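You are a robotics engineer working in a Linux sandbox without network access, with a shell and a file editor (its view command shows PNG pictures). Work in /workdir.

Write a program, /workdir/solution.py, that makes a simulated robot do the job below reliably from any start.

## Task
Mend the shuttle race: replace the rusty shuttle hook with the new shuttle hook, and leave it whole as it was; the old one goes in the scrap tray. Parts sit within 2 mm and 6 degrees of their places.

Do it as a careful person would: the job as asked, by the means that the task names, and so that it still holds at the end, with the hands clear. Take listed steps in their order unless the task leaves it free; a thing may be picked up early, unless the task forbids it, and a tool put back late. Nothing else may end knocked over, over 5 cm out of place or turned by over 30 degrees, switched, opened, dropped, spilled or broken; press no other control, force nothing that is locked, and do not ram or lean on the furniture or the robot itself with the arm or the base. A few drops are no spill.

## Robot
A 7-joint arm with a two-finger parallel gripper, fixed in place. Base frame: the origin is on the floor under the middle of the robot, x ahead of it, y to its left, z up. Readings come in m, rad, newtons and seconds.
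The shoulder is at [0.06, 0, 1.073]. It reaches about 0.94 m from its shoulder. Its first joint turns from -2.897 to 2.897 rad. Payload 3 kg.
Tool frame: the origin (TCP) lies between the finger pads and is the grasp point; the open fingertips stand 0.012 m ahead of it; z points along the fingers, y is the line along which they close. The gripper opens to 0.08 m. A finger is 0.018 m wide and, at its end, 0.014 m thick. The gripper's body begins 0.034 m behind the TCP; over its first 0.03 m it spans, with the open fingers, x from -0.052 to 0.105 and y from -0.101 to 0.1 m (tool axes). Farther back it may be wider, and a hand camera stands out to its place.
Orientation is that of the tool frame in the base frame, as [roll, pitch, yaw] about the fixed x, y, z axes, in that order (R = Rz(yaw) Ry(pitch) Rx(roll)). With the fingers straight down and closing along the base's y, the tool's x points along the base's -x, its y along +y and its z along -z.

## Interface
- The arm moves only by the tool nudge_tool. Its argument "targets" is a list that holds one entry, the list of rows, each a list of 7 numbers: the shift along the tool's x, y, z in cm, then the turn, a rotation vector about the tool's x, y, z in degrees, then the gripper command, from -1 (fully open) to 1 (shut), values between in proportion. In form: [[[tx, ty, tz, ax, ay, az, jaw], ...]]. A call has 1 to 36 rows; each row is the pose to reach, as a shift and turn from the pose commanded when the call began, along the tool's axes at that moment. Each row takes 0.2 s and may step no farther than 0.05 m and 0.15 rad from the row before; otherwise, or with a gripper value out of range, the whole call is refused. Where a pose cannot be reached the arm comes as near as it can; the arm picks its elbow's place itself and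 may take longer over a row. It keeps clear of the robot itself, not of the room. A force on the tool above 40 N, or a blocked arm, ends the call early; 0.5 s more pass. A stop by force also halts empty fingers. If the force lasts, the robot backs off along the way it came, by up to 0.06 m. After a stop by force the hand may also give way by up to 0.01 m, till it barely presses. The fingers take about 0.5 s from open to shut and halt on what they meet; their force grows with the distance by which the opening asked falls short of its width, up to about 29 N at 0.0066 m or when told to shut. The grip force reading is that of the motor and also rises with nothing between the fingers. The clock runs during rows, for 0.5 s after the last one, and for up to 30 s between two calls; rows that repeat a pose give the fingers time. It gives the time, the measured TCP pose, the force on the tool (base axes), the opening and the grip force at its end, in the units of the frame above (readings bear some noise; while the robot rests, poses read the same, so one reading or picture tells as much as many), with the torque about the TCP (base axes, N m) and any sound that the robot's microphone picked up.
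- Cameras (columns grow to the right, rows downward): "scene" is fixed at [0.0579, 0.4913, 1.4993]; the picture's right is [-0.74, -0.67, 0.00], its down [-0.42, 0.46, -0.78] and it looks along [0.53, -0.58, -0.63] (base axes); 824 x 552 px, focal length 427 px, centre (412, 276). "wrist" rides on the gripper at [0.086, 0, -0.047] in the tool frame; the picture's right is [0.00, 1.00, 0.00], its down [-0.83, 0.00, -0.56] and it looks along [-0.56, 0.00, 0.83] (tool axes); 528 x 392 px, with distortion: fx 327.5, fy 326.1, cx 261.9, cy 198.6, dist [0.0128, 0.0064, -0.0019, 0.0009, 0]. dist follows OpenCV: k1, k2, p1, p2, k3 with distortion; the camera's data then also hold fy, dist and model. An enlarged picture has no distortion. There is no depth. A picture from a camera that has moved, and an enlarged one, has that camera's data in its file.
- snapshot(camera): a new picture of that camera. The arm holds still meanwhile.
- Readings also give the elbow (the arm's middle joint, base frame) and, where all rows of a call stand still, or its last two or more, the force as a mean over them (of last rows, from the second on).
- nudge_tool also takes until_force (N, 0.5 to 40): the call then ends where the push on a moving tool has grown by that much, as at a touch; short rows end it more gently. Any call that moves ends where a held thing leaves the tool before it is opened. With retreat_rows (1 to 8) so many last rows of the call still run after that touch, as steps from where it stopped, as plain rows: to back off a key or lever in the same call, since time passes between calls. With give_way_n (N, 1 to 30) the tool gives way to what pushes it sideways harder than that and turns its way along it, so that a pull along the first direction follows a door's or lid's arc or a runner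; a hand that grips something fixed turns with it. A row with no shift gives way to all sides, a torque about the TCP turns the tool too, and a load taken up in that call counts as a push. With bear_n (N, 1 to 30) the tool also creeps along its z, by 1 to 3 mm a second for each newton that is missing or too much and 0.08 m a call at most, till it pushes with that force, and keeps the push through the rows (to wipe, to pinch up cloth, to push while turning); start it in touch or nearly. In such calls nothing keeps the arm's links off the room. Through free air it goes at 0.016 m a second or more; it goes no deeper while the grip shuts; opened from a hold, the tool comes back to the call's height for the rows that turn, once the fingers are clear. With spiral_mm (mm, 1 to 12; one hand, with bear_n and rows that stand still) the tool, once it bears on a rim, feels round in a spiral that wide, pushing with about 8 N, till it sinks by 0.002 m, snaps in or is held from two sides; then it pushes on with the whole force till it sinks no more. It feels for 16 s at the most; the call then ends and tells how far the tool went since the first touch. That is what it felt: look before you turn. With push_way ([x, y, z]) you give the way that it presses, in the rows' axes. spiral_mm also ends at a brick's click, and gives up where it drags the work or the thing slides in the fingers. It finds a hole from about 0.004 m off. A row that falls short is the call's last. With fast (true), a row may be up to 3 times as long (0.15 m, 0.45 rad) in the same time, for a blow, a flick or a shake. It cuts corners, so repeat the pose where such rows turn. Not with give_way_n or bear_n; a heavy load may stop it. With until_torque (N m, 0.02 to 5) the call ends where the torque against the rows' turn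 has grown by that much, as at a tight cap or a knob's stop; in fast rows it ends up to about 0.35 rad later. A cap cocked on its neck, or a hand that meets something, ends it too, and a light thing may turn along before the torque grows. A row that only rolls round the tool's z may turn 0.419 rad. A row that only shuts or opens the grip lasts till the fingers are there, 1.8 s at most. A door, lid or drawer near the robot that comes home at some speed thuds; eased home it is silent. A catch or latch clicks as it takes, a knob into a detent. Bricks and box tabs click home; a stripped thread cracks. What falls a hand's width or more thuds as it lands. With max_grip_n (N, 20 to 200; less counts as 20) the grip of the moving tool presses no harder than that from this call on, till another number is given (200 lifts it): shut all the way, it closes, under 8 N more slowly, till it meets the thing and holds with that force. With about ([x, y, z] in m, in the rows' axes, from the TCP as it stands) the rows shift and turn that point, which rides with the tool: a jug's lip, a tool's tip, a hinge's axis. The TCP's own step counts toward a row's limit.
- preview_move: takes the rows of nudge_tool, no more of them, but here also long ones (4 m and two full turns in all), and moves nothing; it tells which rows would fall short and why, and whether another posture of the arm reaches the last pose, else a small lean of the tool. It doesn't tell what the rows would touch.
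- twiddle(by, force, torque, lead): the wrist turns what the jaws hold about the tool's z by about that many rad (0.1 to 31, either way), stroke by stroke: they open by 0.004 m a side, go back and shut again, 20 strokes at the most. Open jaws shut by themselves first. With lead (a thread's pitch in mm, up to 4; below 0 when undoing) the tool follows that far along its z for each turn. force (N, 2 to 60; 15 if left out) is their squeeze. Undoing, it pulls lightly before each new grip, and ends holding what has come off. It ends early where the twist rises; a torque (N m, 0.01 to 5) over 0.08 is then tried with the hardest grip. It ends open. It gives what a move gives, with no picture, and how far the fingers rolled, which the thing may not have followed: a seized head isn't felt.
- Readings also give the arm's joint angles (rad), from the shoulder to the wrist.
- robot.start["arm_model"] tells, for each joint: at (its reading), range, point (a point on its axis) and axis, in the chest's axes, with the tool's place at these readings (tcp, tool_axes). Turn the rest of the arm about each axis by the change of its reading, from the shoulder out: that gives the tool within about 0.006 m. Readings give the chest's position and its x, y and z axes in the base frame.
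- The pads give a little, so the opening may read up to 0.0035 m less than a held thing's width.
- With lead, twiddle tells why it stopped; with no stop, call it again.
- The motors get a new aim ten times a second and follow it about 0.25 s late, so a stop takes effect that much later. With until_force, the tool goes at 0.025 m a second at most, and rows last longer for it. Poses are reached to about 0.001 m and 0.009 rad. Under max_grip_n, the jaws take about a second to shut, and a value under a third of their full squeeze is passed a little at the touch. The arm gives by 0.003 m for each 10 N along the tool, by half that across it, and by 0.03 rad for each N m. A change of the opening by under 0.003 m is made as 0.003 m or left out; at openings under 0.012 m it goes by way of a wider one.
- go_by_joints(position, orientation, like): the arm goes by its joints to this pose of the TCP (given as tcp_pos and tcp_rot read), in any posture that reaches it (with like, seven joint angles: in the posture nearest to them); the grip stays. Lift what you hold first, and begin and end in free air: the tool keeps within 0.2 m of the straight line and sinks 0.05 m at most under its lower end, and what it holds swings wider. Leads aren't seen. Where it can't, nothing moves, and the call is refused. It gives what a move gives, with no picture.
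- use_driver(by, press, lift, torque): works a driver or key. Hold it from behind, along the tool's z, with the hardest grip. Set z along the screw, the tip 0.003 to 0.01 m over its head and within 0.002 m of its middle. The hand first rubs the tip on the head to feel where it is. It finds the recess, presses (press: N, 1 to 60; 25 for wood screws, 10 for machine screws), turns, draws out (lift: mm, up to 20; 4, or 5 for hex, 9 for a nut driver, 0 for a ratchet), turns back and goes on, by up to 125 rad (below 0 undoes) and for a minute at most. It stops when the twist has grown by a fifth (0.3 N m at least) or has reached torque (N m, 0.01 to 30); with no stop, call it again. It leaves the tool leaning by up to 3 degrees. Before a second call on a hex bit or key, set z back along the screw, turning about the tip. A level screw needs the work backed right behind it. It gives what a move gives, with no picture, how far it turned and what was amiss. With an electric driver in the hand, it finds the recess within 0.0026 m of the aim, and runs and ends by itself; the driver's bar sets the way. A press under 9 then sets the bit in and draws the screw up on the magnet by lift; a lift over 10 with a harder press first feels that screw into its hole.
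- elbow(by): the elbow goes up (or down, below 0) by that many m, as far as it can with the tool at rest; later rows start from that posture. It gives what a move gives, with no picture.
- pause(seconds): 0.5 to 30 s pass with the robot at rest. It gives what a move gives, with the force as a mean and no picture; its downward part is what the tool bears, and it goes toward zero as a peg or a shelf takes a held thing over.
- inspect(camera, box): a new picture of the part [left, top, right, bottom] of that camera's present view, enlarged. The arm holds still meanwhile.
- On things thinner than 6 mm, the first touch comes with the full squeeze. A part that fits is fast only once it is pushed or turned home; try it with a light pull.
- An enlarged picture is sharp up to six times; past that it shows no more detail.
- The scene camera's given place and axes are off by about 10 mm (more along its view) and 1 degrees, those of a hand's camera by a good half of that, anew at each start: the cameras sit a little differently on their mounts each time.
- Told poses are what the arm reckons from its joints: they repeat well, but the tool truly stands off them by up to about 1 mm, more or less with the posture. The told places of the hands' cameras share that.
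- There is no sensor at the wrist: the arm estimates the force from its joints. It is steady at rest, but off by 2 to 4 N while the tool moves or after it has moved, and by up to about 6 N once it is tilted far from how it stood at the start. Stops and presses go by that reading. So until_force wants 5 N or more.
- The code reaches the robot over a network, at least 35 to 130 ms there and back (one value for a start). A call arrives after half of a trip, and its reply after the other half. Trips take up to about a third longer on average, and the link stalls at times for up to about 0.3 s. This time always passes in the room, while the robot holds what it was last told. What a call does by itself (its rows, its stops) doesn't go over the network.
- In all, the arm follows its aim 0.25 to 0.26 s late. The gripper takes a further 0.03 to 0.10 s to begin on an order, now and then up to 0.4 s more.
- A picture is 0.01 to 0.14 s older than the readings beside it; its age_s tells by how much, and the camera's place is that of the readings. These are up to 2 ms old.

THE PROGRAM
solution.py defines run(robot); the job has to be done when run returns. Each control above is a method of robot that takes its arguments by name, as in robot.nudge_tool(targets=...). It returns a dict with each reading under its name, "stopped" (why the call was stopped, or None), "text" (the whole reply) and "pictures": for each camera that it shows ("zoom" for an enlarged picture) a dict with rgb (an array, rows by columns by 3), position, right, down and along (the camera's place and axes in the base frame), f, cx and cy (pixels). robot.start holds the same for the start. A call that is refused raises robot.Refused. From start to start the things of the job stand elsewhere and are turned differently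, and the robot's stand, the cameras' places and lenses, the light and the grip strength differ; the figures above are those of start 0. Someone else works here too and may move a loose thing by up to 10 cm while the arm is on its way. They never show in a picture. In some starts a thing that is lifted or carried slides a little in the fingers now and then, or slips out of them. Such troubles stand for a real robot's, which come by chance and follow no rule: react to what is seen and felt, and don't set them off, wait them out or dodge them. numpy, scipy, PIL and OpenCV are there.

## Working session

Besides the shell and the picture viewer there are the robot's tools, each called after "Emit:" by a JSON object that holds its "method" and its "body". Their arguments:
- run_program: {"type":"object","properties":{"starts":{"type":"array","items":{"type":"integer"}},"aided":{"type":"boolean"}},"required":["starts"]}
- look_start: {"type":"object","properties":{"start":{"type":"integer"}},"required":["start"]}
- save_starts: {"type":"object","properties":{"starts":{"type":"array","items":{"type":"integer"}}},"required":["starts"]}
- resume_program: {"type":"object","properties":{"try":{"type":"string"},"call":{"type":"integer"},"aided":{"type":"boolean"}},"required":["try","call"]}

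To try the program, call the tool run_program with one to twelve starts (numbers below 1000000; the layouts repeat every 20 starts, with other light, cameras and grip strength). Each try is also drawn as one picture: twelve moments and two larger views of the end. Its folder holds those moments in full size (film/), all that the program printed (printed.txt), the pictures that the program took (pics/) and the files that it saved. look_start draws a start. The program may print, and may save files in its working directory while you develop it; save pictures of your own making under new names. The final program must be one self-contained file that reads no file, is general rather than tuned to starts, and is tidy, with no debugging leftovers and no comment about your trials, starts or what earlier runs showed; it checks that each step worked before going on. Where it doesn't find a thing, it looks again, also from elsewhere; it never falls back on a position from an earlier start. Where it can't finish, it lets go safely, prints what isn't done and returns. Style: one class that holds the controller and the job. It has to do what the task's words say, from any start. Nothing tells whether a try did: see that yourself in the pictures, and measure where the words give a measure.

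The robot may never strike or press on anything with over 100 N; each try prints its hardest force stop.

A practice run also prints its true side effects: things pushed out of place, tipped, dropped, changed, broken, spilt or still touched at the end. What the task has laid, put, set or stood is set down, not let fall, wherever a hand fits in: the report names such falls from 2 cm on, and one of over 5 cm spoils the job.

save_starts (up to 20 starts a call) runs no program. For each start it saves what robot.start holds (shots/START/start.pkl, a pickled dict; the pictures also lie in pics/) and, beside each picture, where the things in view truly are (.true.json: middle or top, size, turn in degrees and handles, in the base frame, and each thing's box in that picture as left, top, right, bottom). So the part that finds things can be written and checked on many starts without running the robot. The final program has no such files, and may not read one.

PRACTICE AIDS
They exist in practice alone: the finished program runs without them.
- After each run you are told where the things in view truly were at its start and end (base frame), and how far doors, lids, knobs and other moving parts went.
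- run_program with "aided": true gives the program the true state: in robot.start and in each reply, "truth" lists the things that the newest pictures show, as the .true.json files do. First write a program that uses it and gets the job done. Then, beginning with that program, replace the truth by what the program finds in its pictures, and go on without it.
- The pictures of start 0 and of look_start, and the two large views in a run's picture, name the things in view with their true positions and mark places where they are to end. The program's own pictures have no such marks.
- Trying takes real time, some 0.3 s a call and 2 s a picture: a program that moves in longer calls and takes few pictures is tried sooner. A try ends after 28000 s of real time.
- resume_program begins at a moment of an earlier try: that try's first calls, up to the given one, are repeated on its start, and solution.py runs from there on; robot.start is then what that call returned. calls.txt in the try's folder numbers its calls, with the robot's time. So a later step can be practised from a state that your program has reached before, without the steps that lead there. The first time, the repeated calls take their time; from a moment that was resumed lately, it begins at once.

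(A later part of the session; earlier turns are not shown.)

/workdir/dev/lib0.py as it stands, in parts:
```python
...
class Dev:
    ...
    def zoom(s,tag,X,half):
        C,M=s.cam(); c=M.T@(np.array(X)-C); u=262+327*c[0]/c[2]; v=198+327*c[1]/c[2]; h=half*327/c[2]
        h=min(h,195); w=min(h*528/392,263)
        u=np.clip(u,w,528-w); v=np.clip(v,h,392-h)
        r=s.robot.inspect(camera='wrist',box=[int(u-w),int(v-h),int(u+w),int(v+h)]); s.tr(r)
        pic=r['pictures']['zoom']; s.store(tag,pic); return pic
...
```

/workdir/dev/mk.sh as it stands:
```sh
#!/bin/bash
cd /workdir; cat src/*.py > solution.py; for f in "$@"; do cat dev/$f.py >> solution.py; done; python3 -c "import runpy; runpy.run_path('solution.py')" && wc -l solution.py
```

View /workdir/runs/060_start5012/film.png

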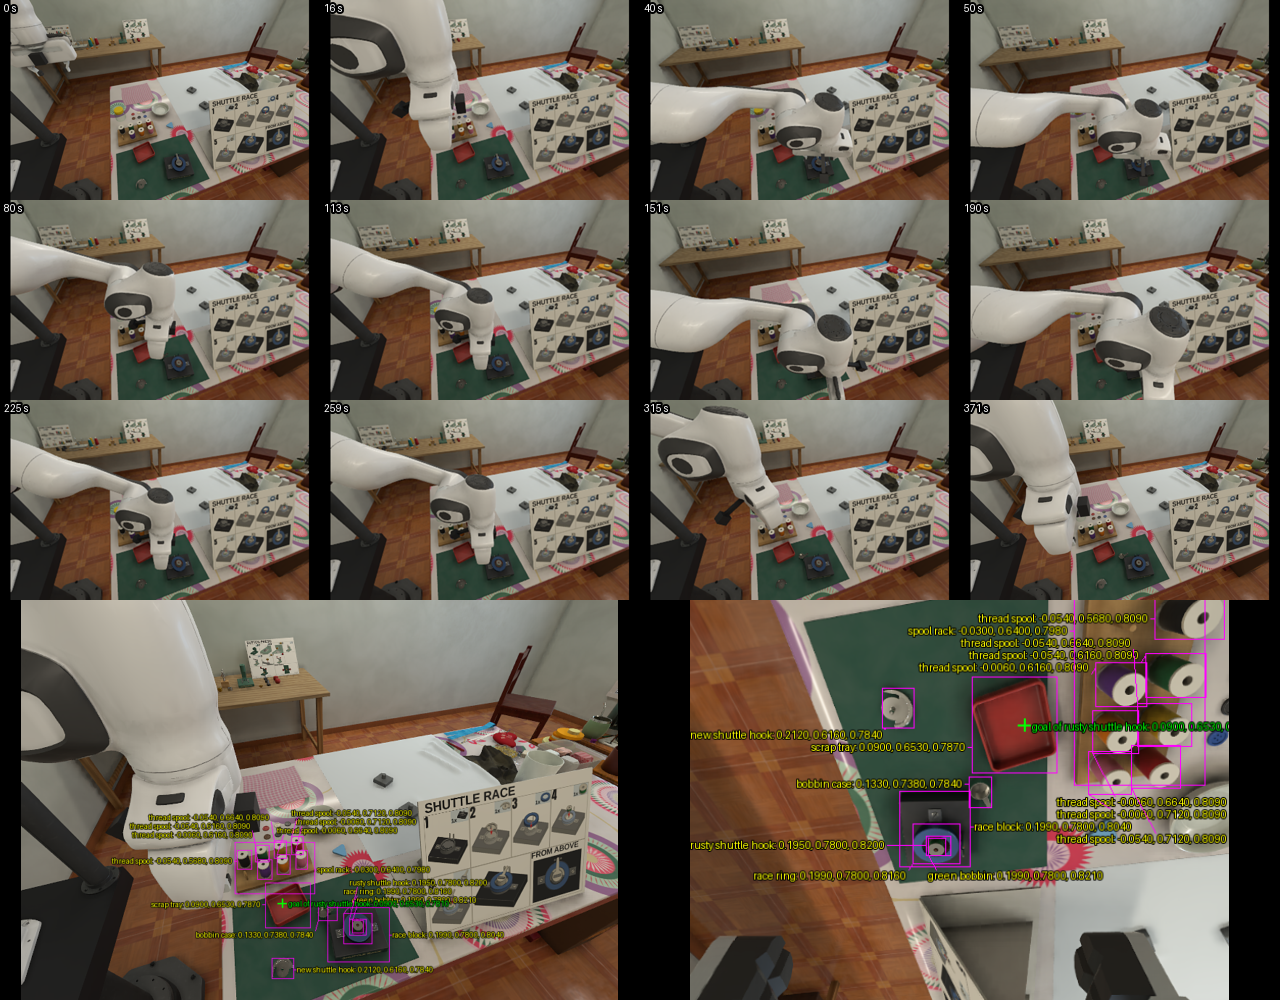

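```bash
cd /workdir && cat dev/show.py | head -40; ls runs/060_start5012/pics/*.png | tr '\n' ' ' | sed 's#runs/060_start5012/pics/##g'; python3 - <<'E'
import glob,cv2,numpy as np
fs=sorted(glob.glob('runs/060_start5012/pics/*zoom.png'))[11:31]
ims=[]
for f in fs:
    im=cv2.resize(cv2.imread(f),(396,294)); cv2.putText(im,f.split('/')[-1][:3],(5,20),0,0.7,(0,255,255),2); ims.append(im)
cv2.imwrite('dev/m.png',np.vstack([np.hstack(ims[i:i+4]) for i in range(0,20,4)]))
E
```

```text
import sys,json; sys.path.insert(0,'/workdir/dev')
from vt import *
def views(run):
    run=sorted(glob.glob(W+'runs/'+run))[0]
    d=pickle.load(open(run+'/meta.pkl','rb')); fs=sorted(glob.glob(run+'/pics/*_zoom.json'),key=lambda f:int(f.split('/')[-1].split('_')[0])); out={}
    for r,f in zip(d['meta'],fs[-len(d['meta']):]):
        out[r['n']]=(r,f)
    return d,out
def get(out,n):
    r,f=out[n]; p=json.load(open(f)); p['rgb']=np.array(Image.open(f[:-4]+'png').convert('RGB'))
    v=ShuttleRace.view_of(p,r['opening']); v.rgb=p['rgb']; v.truth=r['truth']; v.rec=r; v.n=n
    s=new(); s.lens=r['lens']; s.table=r['table']; s.held=r['held']; s.grip=r['grip']; s.at=dict(r['at']); s.seated=list(r['seated']); s.tool=v.tool; s.opening=r['opening']
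    return s,v
if __name__=='__main__':
    d,out=views(sys.argv[1]); ims=[]
    for a in sys.argv[2:]:
        raw=a.endswith('r'); s,v=get(out,int(a.rstrip('r')))
        ims.append(draw(s,v,[] if raw else [(p,THINGS[n].outline) for n,p,m in v.rec['fits'] if m>0.05],1.0,a+' '+' '.join('%.2f'%m for n,p,m in v.rec['fits'][:4])))
    grid(ims,2 if len(ims)>1 else 1)
000_scene.png 000_wrist.png 010_zoom.png 014_zoom.png 016_zoom.png 018_zoom.png 020_zoom.png 023_zoom.png 026_zoom.png 028_zoom.png 030_zoom.png 032_zoom.png 035_zoom.png 041_zoom.png 050_zoom.png 052_zoom.png 055_zoom.png 059_zoom.png 063_zoom.png 066_zoom.png 068_zoom.png 071_zoom.png 075_zoom.png 077_zoom.png 080_zoom.png 083_zoom.png 088_zoom.png 091_zoom.png 093_zoom.png 097_zoom.png 099_zoom.png 102_zoom.png 106_zoom.png 108_zoom.png 111_zoom.png 115_zoom.png 117_zoom.png 119_zoom.png 123_zoom.png 125_zoom.png 127_zoom.png 131_zoom.png 133_zoom.png 137_zoom.png 142_zoom.png 144_zoom.png 146_zoom.png 150_zoom.png 152_zoom.png 155_zoom.png 
```

View /workdir/dev/m.png

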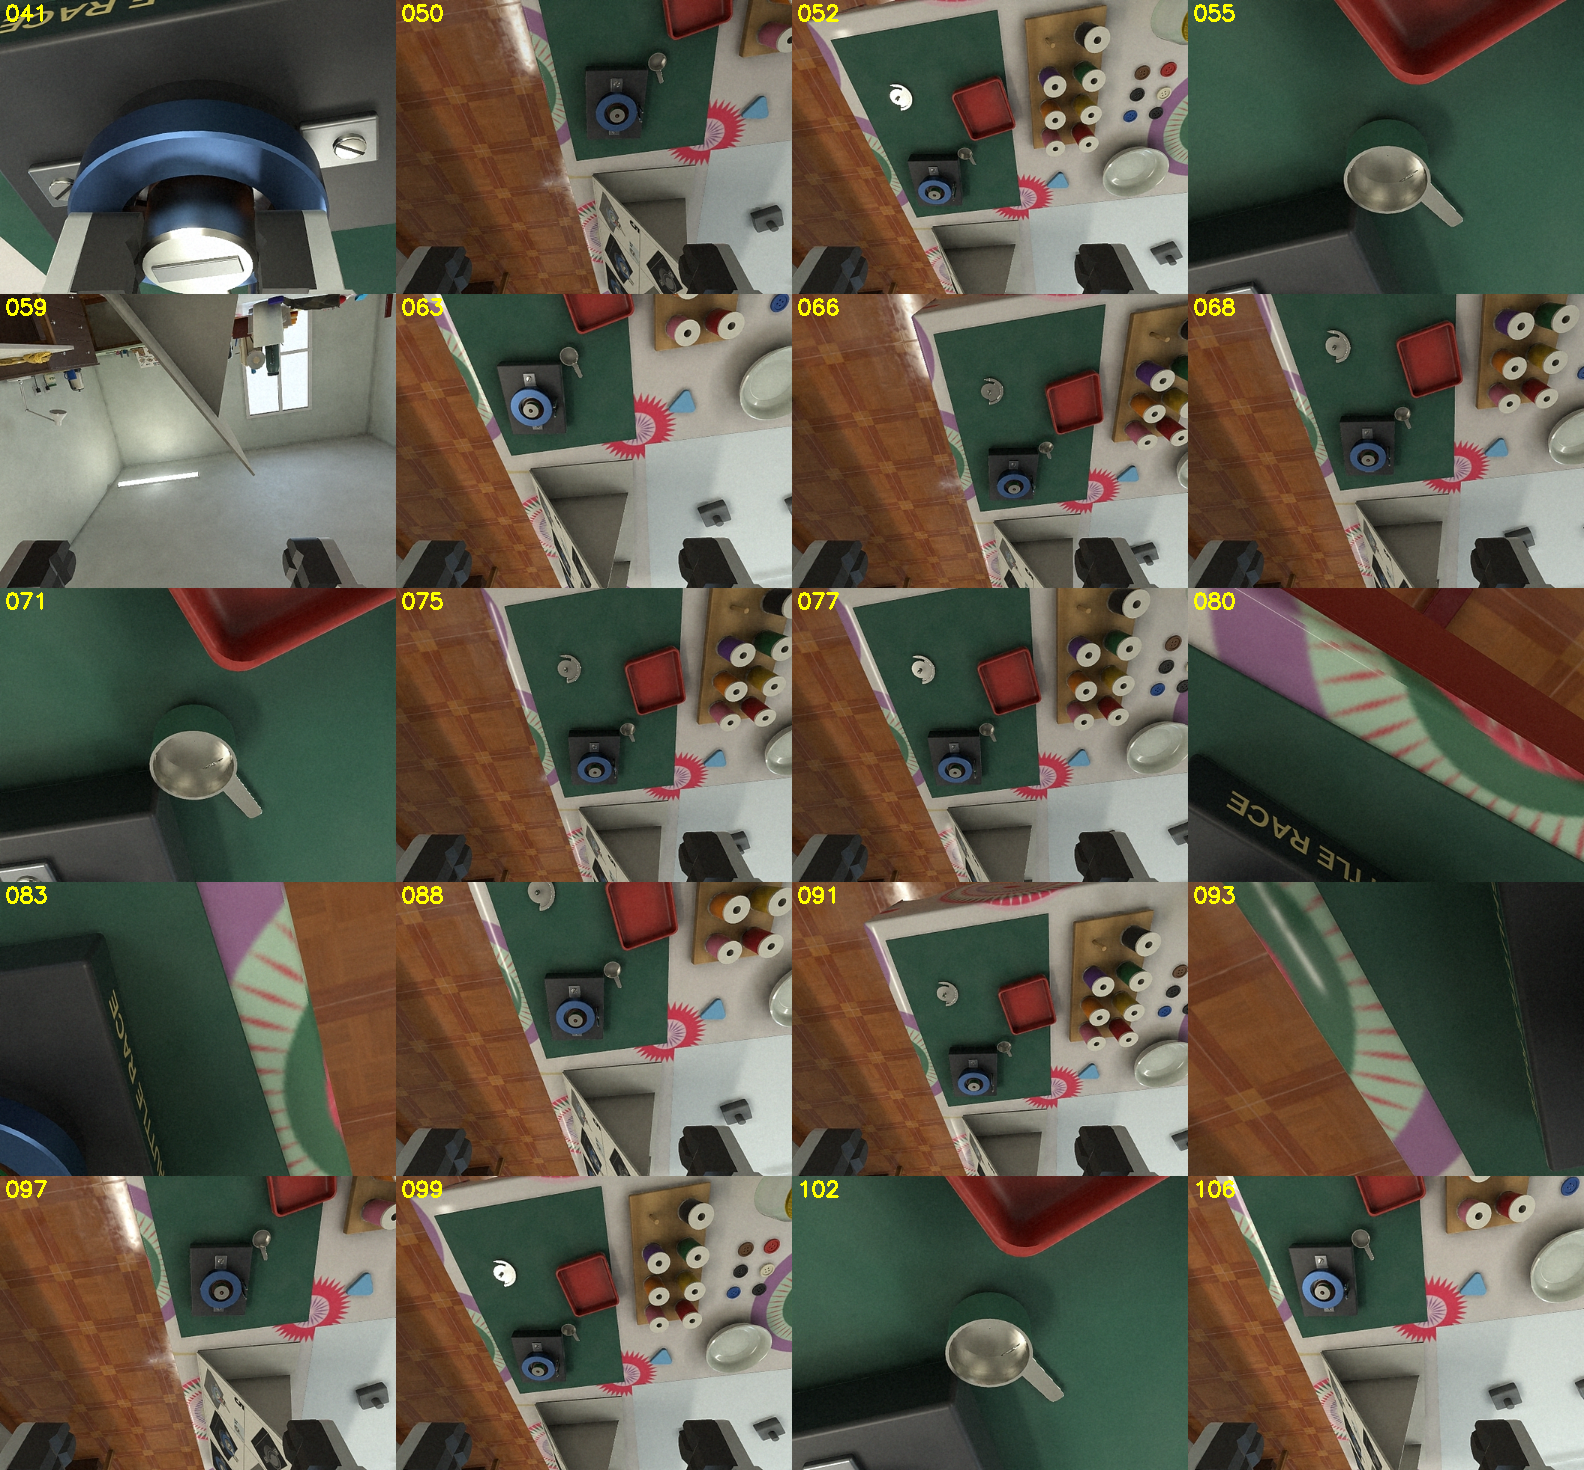

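```bash
cd /workdir && cat > dev/mont.py <<'E'
import sys,glob,cv2,numpy as np
run,a,b=sys.argv[1],int(sys.argv[2]),int(sys.argv[3])
fs=sorted(glob.glob('/workdir/runs/'+run+'/pics/*zoom.png'))[a:b]
ims=[]
for f in fs:
    im=cv2.resize(cv2.imread(f),(396,294)); cv2.putText(im,f.split('/')[-1][:3],(5,20),0,0.7,(0,255,255),2); ims.append(im)
while len(ims)%4: ims.append(0*ims[0])
cv2.imwrite('/workdir/dev/m.png',np.vstack([np.hstack(ims[i:i+4]) for i in range(0,len(ims),4)]))
E
ls runs/060_start5014/pics/*zoom.png | wc -l; python3 dev/mont.py 060_start5014 9 29; cat runs/060_start5014/calls.txt | awk '{printf "%s:%s:%s ", $1,$2,substr($4,1,1)}'
```

```text
64
1:1.1:n 2:4.9:n 3:6.3:n 4:6.4:i 5:7.9:n 6:8.7:n 7:8.8:i 8:9.8:n 9:9.9:i 10:11.1:n 11:11.2:i 12:12.6:n 13:12.7:i 14:14.3:n 15:14.4:i 16:25.1:n 17:25.2:i 18:26.6:n 19:26.7:i 20:27.7:n 21:27.8:i 22:28.8:n 23:28.9:i 24:30.7:n 25:30.8:i 26:33.0:n 27:34.0:n 28:35.6:n 29:37.2:n 30:37.3:i 31:39.1:n 32:40.3:n 33:41.9:n 34:42.6:n 35:46.9:n 36:47.0:i 37:48.0:n 38:50.0:n 39:51.4:n 40:52.6:n 41:54.6:n 42:55.4:n 43:55.5:i 44:57.4:n 45:58.4:n 46:59.6:n 47:59.7:i 48:61.1:n 49:62.1:n 50:63.7:n 51:65.3:n 52:65.4:i 53:67.3:n 54:68.5:n 55:69.5:n 56:70.9:n 57:71.0:i 58:72.0:n 59:74.0:n 60:75.4:n 61:76.6:n 62:78.6:n 63:79.5:n 64:79.6:i 65:81.5:n 66:81.6:i 67:83.2:n 68:84.2:n 69:85.6:n 70:87.2:n 71:87.3:i 72:89.1:n 73:90.5:n 74:93.6:n 75:93.7:i 76:94.7:n 77:96.7:n 78:98.3:n 79:99.5:n 80:101.7:n 81:102.5:n 82:102.7:i 83:105.0:n 84:105.1:i 85:107.1:n 86:108.1:n 87:109.7:n 88:111.3:n 89:111.4:i 90:113.2:n 91:114.4:n 92:116.9:n 93:117.0:i 94:117.2:i 95:118.4:n 96:120.4:n 97:121.8:n 98:123.0:n 99:125.0:n 100:125.8:n 101:125.9:i 102:128.7:n 103:128.8:i 104:130.6:n 105:132.2:n 106:134.1:n 107:134.2:i 108:136.1:n 109:138.4:n 110:140.6:n 111:140.7:i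 112:142.4:n 113:142.5:i 114:143.3:n 115:143.4:i 116:144.2:n 117:144.3:i 118:146.3:n 119:147.5:n 120:149.1:n 121:150.0:n 122:150.1:i 123:153.1:n 124:153.2:i 125:154.8:n 126:156.1:n 127:157.6:n 128:159.1:n 129:159.2:i 130:161.0:n 131:163.4:n 132:166.2:n 133:167.1:n 134:167.1:i 135:168.8:n 136:168.9:i 137:169.8:n 138:169.8:i 139:170.7:n 140:170.8:i 141:171.6:n 142:173.8:n 143:175.0:n 144:176.6:n 145:177.6:n 146:177.6:i 147:179.2:n 148:180.6:n 149:182.0:n 150:184.2:n 151:186.0:n 152:187.0:n 153:188.6:n 154:188.7:i 155:190.2:n 156:191.8:n 157:193.6:n 158:193.8:i 159:195.6:n 160:198.0:n 161:199.5:n 162:199.5:i 163:200.8:n 164:200.9:i 165:201.7:n 166:201.8:i 167:204.8:n 168:206.0:n 169:207.6:n 170:208.5:n 171:208.6:i 172:210.4:n 173:211.4:n 174:212.5:n 175:212.6:i 176:214.3:n 177:215.7:n 178:217.1:n 179:219.3:n 180:220.5:n 181:222.5:n 182:223.7:n 183:226.7:n 184:226.8:i 185:229.4:n 186:229.5:i 187:235.8:n 188:241.2:n 189:243.2:n 190:254.2:n 191:254.3:i 192:257.9:n 193:259.3:n 194:260.9:n 195:263.0:n 196:264.2:n 197:271.0:n 198:276.6:n 199:278.6:n 200:279.4:n 201:279.5:i 202:282.1:n 203:282.4:i 204:302.3:n 205:303.9:n 206:307.1:n 207:307.2:i 208:308.7:n 209:309.0:i 210:328.2:n 211:329.8:n 212:333.2:n 213:333.3:i 214:335.4:n 215:335.5:i 216:352.1:n 217:353.7:n 218:357.3:n 219:357.4:i 220:359.9:n 221:360.0:i 222:377.9:n 223:377.9:i 224:380.7:n 225:382.1:n 226:383.5:n 227:385.1:n 228:385.2:i 229:387.0:n 230:389.4:n 231:393.6:n 232:393.7:i 233:395.0:n 234:395.1:i 235:398.1:n 236:399.3:n 237:400.9:n 238:402.7:n 239:405.1:n 240:405.9:n 241:406.0:i 242:408.1:n 243:409.6:n 244:410.9:n 245:413.1:n 246:414.9:n 247:416.1:n 248:419.0:n 
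```

View /workdir/dev/m.png

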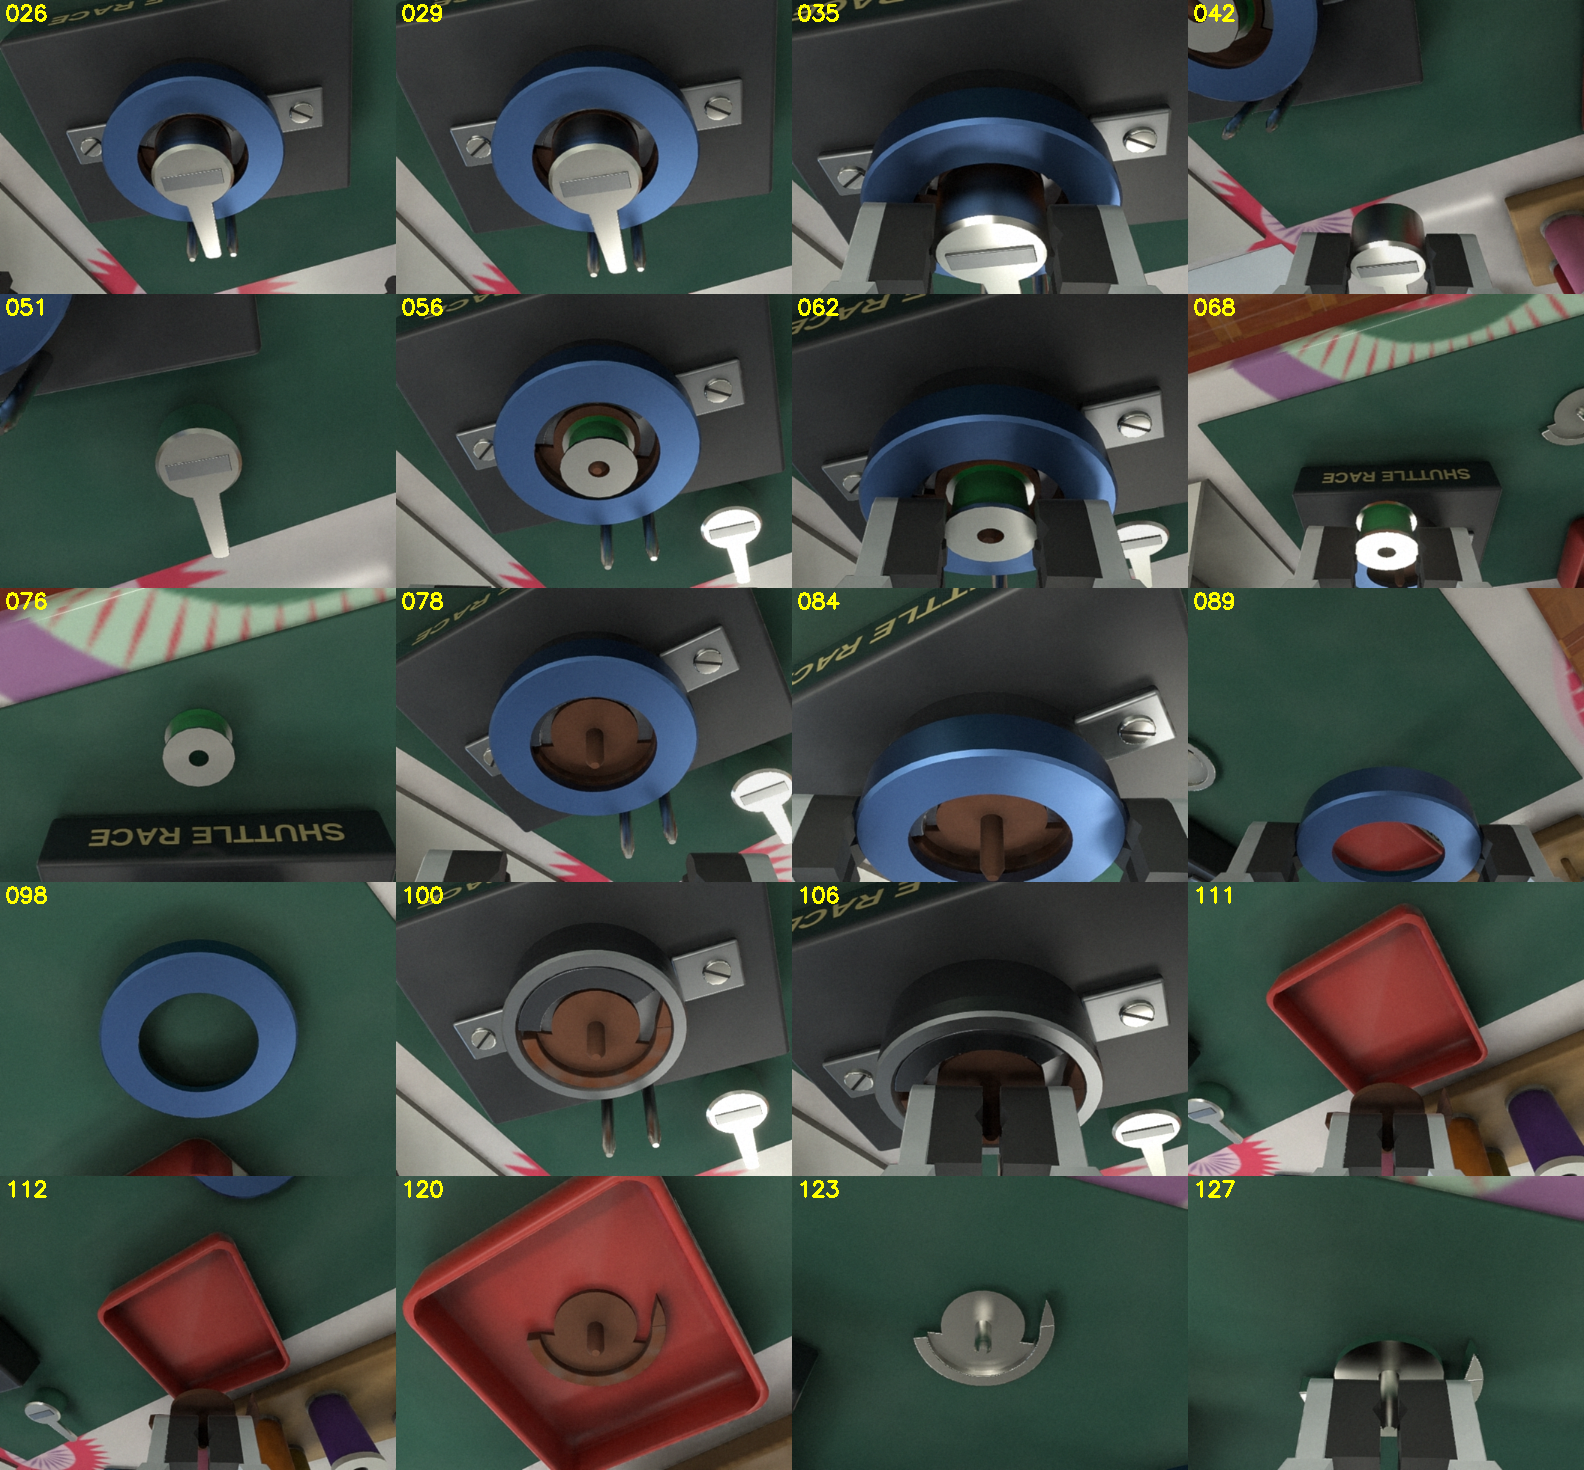

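```bash
cd /workdir && python3 dev/mont.py 060_start5014 44 64
```

```text
(no output)
```

View /workdir/dev/m.png

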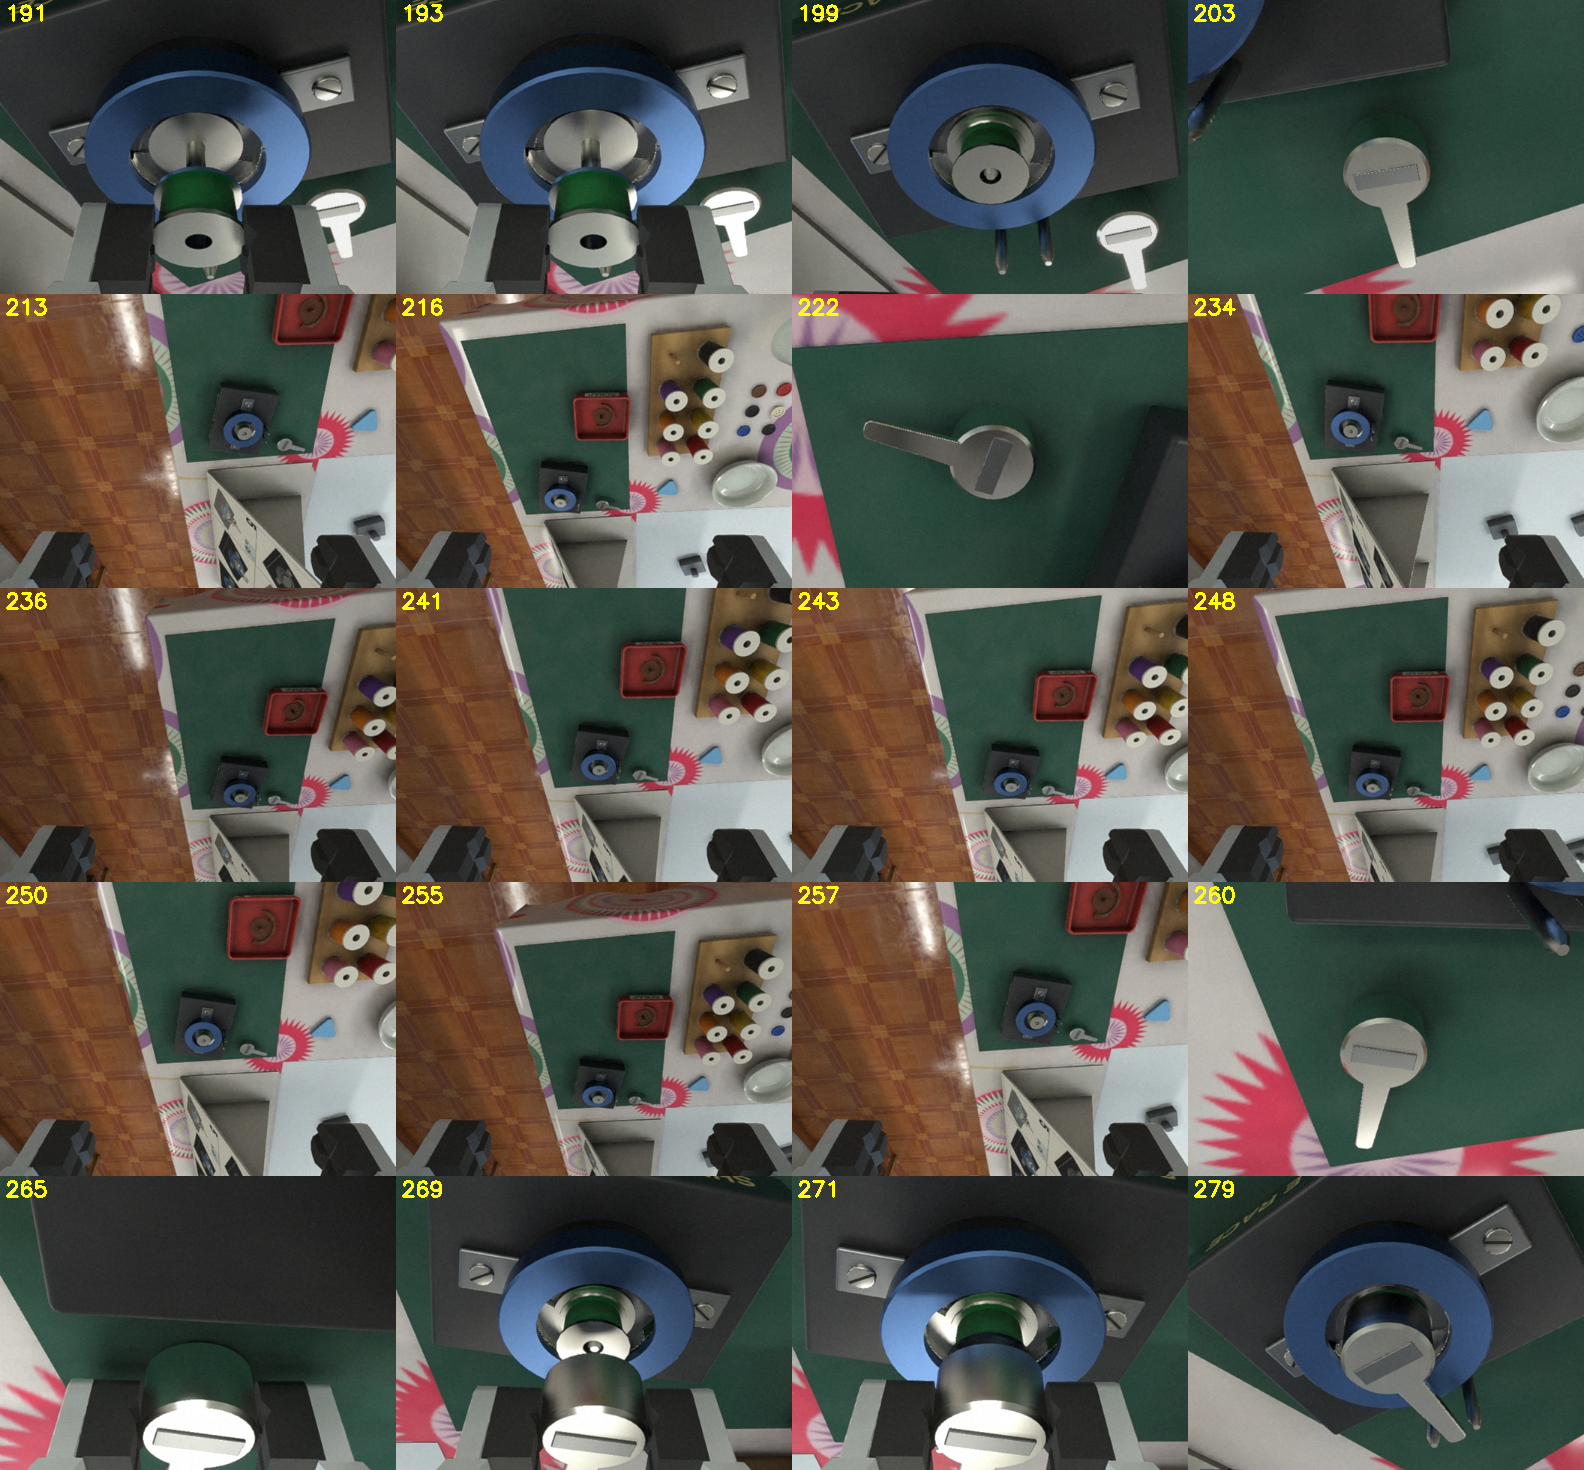

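```bash
cd /workdir && cat dev/tail.py; cat dev/ed.py; cat dev/sum.py | head -60; cat dev/vt.py | head -60; for s in 5016 5018 5019 5021; do echo $s; cat runs/060_start$s/calls.txt | awk '{d=$2-p; p=$2; if (d>4.5) printf "%s:%s:%.1f ", $1,$2,d}'; echo; done
```

```text
import pickle, traceback, time as _time
np.set_printoptions(precision=2, suppress=True, linewidth=200)
def _xyz(T): return '[%.1f %.1f %.1f y%.1f t%.1f]' % (*T[:3, 3], yaw_of(T), tilt_of(T))
TRUE = {'new hook': 'new shuttle hook', 'rusty hook': 'rusty shuttle hook', 'block': 'race block', 'tray': 'scrap tray', 'bobbin': 'green bobbin'}
class Spy:
    def __init__(s, robot):
        s.r = robot; s.start = robot.start; s.Refused = robot.Refused; s.n = 0; s.truth = {}; s.last = robot.start; s.f = open('log.txt', 'w'); s.t = 0
    def log(s, *a): print('%3d %5.1f' % (s.n, s.t), *a, file=s.f, flush=True)
    def __getattr__(s, k):
        fn = getattr(s.r, k)
        def call(**kw):
            s.n += 1; r = fn(**kw); s.last = r; s.t = r.get('time', s.t)
            t = r.get('truth')
            if t:
                if isinstance(t, dict): t = t.get('things') or sum([(v['things'] if isinstance(v, dict) else v) for v in t.values()], [])
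                s.truth = {x['name']: x for x in t}
            if k == 'nudge_tool':
                rows = kw['targets'][0]
                s.log('   nudge', len(rows), np.array(rows[-1]) * [10, 10, 10, 1, 1, 1, 1], 'feel' if 'until_force' in kw else 'SPIRAL' if 'spiral_mm' in kw else '', '->', 1000 * np.array(r['tcp_pos']), 'F', r['force'], 'w', round(1000 * r['gripper_width'], 1), (r['stopped'] or '')[:70], r.get('heard') or '')
            return r
        return call
class Dev(ShuttleRace):
    def __init__(s, robot):
        s.meta = []; ShuttleRace.__init__(s, robot); s.log = robot.log
    def look(s, pose=None, half=50.0):
        v = ShuttleRace.look(s, pose, half); v.n = s.robot.n; v.truth = s.robot.truth
        v.rec = dict(n=v.n, opening=v.opening, truth=v.truth, lens=s.lens, table=s.table, held=s.held, grip=s.grip, at=dict(s.at), seated=list(s.seated), fits=[]); s.meta.append(v.rec)
        s.log('  look', _xyz(s.tool)); return v
    def true(s, v, name):
        t = v.truth.get(TRUE.get(name, name))
        if not t: return ''
        c = 1000 * np.array(t['centre']); T = level(c[0], c[1], 1000 * t['foot_top_z'][0], t['yaw']) @ level(0, -4.2 if 'hook' in name else -12.3 if 'case' in name else 0, 0)
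        return 'TRUE ' + _xyz(T)[:-5] + 't%s]' % t['tilt']
    def spot(s, v, name, about, radius, swing=180):
        p, m = ShuttleRace.spot(s, v, name, about, radius, swing); v.rec['fits'].append((name, p, m))
        rel = 'rel ' + _xyz(inv(s.at['block']) @ p) if 'block' in s.at and norm((p - s.at['block'])[:2, 3]) < 20 else ''
        s.log(' spot', v.n, name, radius, _xyz(p), 'm %.2f' % m, rel, s.true(v, name)); return p, m
    def spot_tipped(s, v, name, radius):
        p, m = ShuttleRace.spot_tipped(s, v, name, radius); v.rec['fits'].append((name, p, m))
        s.log(' tipped', v.n, name, radius, _xyz(p), 'm %.2f' % m, s.true(v, name)); return p, m
    def refine(s, *a, **k):
        r = ShuttleRace.refine(s, *a, **k); s.recent = getattr(s, 'recent', [])[-40:] + [r]; return r
    def measure_hold(s, v, lifted=True):
        g = s.grip; s.recent = []
        try: return ShuttleRace.measure_hold(s, v, lifted)
        finally:
            m = max([r[1] for r in s.recent] or [0]); wide = len(s.recent) > 5; v.rec['fits'].append((s.held, v.tool @ s.grip, m))
            s.log(' hold', v.n, 'WIDE %.2f' % max(r[1] for r in s.recent[:5]) if wide else '', s.held, 'grip', s.grip[:3, 3], 'change', (s.grip - g)[:3, 3], Rotation.from_matrix(s.grip[:3, :3] @ g[:3, :3].T).as_rotvec(degrees=True), 'm %.2f' % m, _xyz(v.tool @ s.grip), s.true(v, s.held))
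    def calibrate(s, a, b, c):
        ShuttleRace.calibrate(s, a, b, c); k = norm(s.lens[0, :3]); c = inv(np.diag([1 / k, 1 / k, 1, 1]) @ s.lens)
        s.log(' CAL', (c - MOUNT)[:3, 3], Rotation.from_matrix(MOUNT[:3, :3].T @ c[:3, :3]).as_rotvec(degrees=True), 'f %.2f' % (100 * k - 100), _xyz(s.at['block']), s.true(b[-1], 'block'))
    def lower(s, depth, step=1.5):
        r = ShuttleRace.lower(s, depth, step)
        if s.held: s.log(' lower', s.held, r, 'rel', _xyz(inv(s.seat(s.held)) @ s.tool @ s.grip))
        return r
    def pick(s, name, grasp):
        s.log('PICK', name, _xyz(grasp), 'turn %.0f' % wrap(yaw_of(grasp) - yaw_of(s.at[name]) + 90), 'room %.1f reach %.1f' % (s.clearance(grasp, s.obstacles(name, s.above_race(name)), PARTS[name].gape), s.reach_margin(grasp)))
        return ShuttleRace.pick(s, name, grasp)
    def set_down(s, pose, *a):
        t = pose @ inv(s.grip); s.log('SET', s.held, _xyz(pose), 'room %.1f reach %.1f' % (s.clearance(t, s.obstacles(s.held), PARTS[s.held].gape), s.reach_margin(t)))
        return ShuttleRace.set_down(s, pose, *a)
    def shift_block(s, pose):
        s.log('SLIDE', _xyz(s.at['block']), '->', _xyz(pose)); return ShuttleRace.shift_block(s, pose)
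    def recover(s, name):
        s.log('RECOVER', name); return ShuttleRace.recover(s, name)
    def bring(s, name, place):
        s.log('BRING', name, place); ShuttleRace.bring(s, name, place)
        pickle.dump({k: getattr(s, k) for k in ('lens', 'table', 'at', 'seated', 'mat', 'free', 'tall', 'bias')}, open('state%d.pkl' % s.robot.n, 'wb'))
_print = print
def run(robot):
    spy = Spy(robot); s = Dev(spy); t0 = _time.time()
    def say(*a, **k):
        if 'file' in k: return _print(*a, **k)
        spy.log('PRINT', *a); _print(*a)
    globals()['print'] = say
    try: s.mend()
    except Exception: spy.log(traceback.format_exc()); _print(traceback.format_exc()[-600:])
    pickle.dump(dict(meta=s.meta, mat=s.mat, free=s.free, tall=s.tall, lens=s.lens, table=s.table), open('meta.pkl', 'wb'))
    _print('calls', spy.n, 'pics', len(s.meta), 'robot s', round(spy.t), 'real s', round(_time.time() - t0))
def sub(f, a, b):
    f = '/workdir/' + {'A': 'src/a_head.py', 'B': 'src/b_shapes.py', 'C': 'src/c_vision.py', 'D': 'src/d_map.py', 'E': 'src/e_arm.py', 'F': 'src/f_find.py', 'G': 'src/g_job.py', 'T': 'dev/tail.py'}[f]
    s = open(f).read(); assert s.count(a) == 1, (f, a, s.count(a)); open(f, 'w').write(s.replace(a, b))
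def between(f, a, b, new):
    f = '/workdir/' + {'A': 'src/a_head.py', 'B': 'src/b_shapes.py', 'C': 'src/c_vision.py', 'D': 'src/d_map.py', 'E': 'src/e_arm.py', 'F': 'src/f_find.py', 'G': 'src/g_job.py', 'T': 'dev/tail.py'}[f]
    s = open(f).read(); assert s.count(a) == 1, (f, a, s.count(a)); i = s.index(a); j = s.index(b, i + 1) if b else len(s); open(f, 'w').write(s[:i] + new + s[j:])
A, B, C, D, E, F, G, T = 'ABCDEFGT'
import sys,glob,re
for run in sorted(sum([glob.glob('/workdir/runs/'+a) for a in sys.argv[1:]],[])):
    out=[]; 
    for l in open(run+'/log.txt'):
        n=l.split()[0]
        if 'BRING' in l: out.append('\n  '+n+' '+l.split('BRING')[1].strip().replace('bobbin case','case').replace('race ring','ring')+':')
        elif 'PICK' in l: out.append('P'+re.search(r'turn (-?\d+)',l).group(1))
        elif ' SET ' in l: out.append('S')
        elif 'WIDE' in l: out.append('W%s(%s)'%(n,re.search(r'change \[(.*?)\]',l).group(1).replace('  ',' ').strip()))
        elif ' lower ' in l:
            v=[float(x) for x in re.search(r'rel \[(\S+) (\S+) (\S+)',l).groups()]
            if abs(v[0])+abs(v[1])<15: out.append('L(%.1f,%.1f,%.1f)'%tuple(v))
        elif 'PRINT' in l and 'new hook is in' not in l: out.append('!'+n+l.split('PRINT')[1].strip().replace('Setback:',''))
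        elif 'nudge' in l:
            for w in ('SPIRAL','pop','snap','thud','click','held thing','above 40','blocked'):
                if w in l: out.append(w+('' if w in('pop','snap') else '@'+n))
    print(run.split('/')[-1],' '.join(out))
import pickle,glob,sys,os,time
W='/workdir/'
def source(parts=None):
    return ''.join(open(f).read() for f in sorted(glob.glob(W+'src/*.py')))
exec(source())
from PIL import Image
np.set_printoptions(precision=2,suppress=True,linewidth=170)
def load(f):
    d=pickle.load(open(sorted(glob.glob(W+'runs/'+f))[0],'rb')); v=ShuttleRace.view_of(d['pic'],d['w']*1000); v.truth=d['truth']; v.rgb=d['pic']['rgb']; v.name=f; return v
def new():
    s=ShuttleRace.__new__(ShuttleRace); s.lens=inv(MOUNT); return s
def tpose(v,n,z=None):
    t=v.truth[n]; c=np.array(t['centre'])*1000; T=level(c[0],c[1],t['foot_top_z'][0]*1000 if z is None else z,t['yaw'])
    return T@level(0,-4.2 if 'hook' in n else -12.3 if 'case' in n else 0,0)
def draw(s,v,items,k=1.0,text=''):
    im=cv2.resize(v.rgb,None,fx=k,fy=k,interpolation=cv2.INTER_CUBIC)
    for pose,o in items:
        sh=s.unhidden(v,pose,o)
        for (u,w),b in zip(s.pixels(v,s.to_camera(v,pose),o),sh):
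            cv2.circle(im,(int(((u+.5)*k-.5)*16),int(((w+.5)*k-.5)*16)),12,(255,0,0) if b else (255,255,0),-1,cv2.LINE_AA,4)
    cv2.putText(im,text,(4,14),0,0.45,(255,255,0),1); return im
def grid(ims,cols,f='dev/a.png',w=None):
    H=max(i.shape[0] for i in ims); Wd=max(i.shape[1] for i in ims); out=[]
    for i in ims:
        c=np.zeros((H,Wd,3),np.uint8); c[:i.shape[0],:i.shape[1]]=i; out.append(c)
    while len(out)%cols: out.append(np.zeros_like(out[0]))
    im=Image.fromarray(np.vstack([np.hstack(out[i:i+cols]) for i in range(0,len(out),cols)]))
    if w: im=im.resize((w,im.height*w//im.width),Image.LANCZOS)
    im.save(W+f)
def xyz(T): return np.array([*T[:3,3],yaw_of(T)])
5016
20:35.3:11.3 156:214.1:7.4 
5018
16:24.2:11.0 181:220.5:4.6 
5019
16:23.3:10.7 100:127.0:4.6 130:175.0:5.8 
5021
16:23.8:10.1 102:126.9:7.4 195:246.5:8.8 
```

```bash
cd /workdir && dev/mk.sh tail
```

```text
1350 solution.py
```

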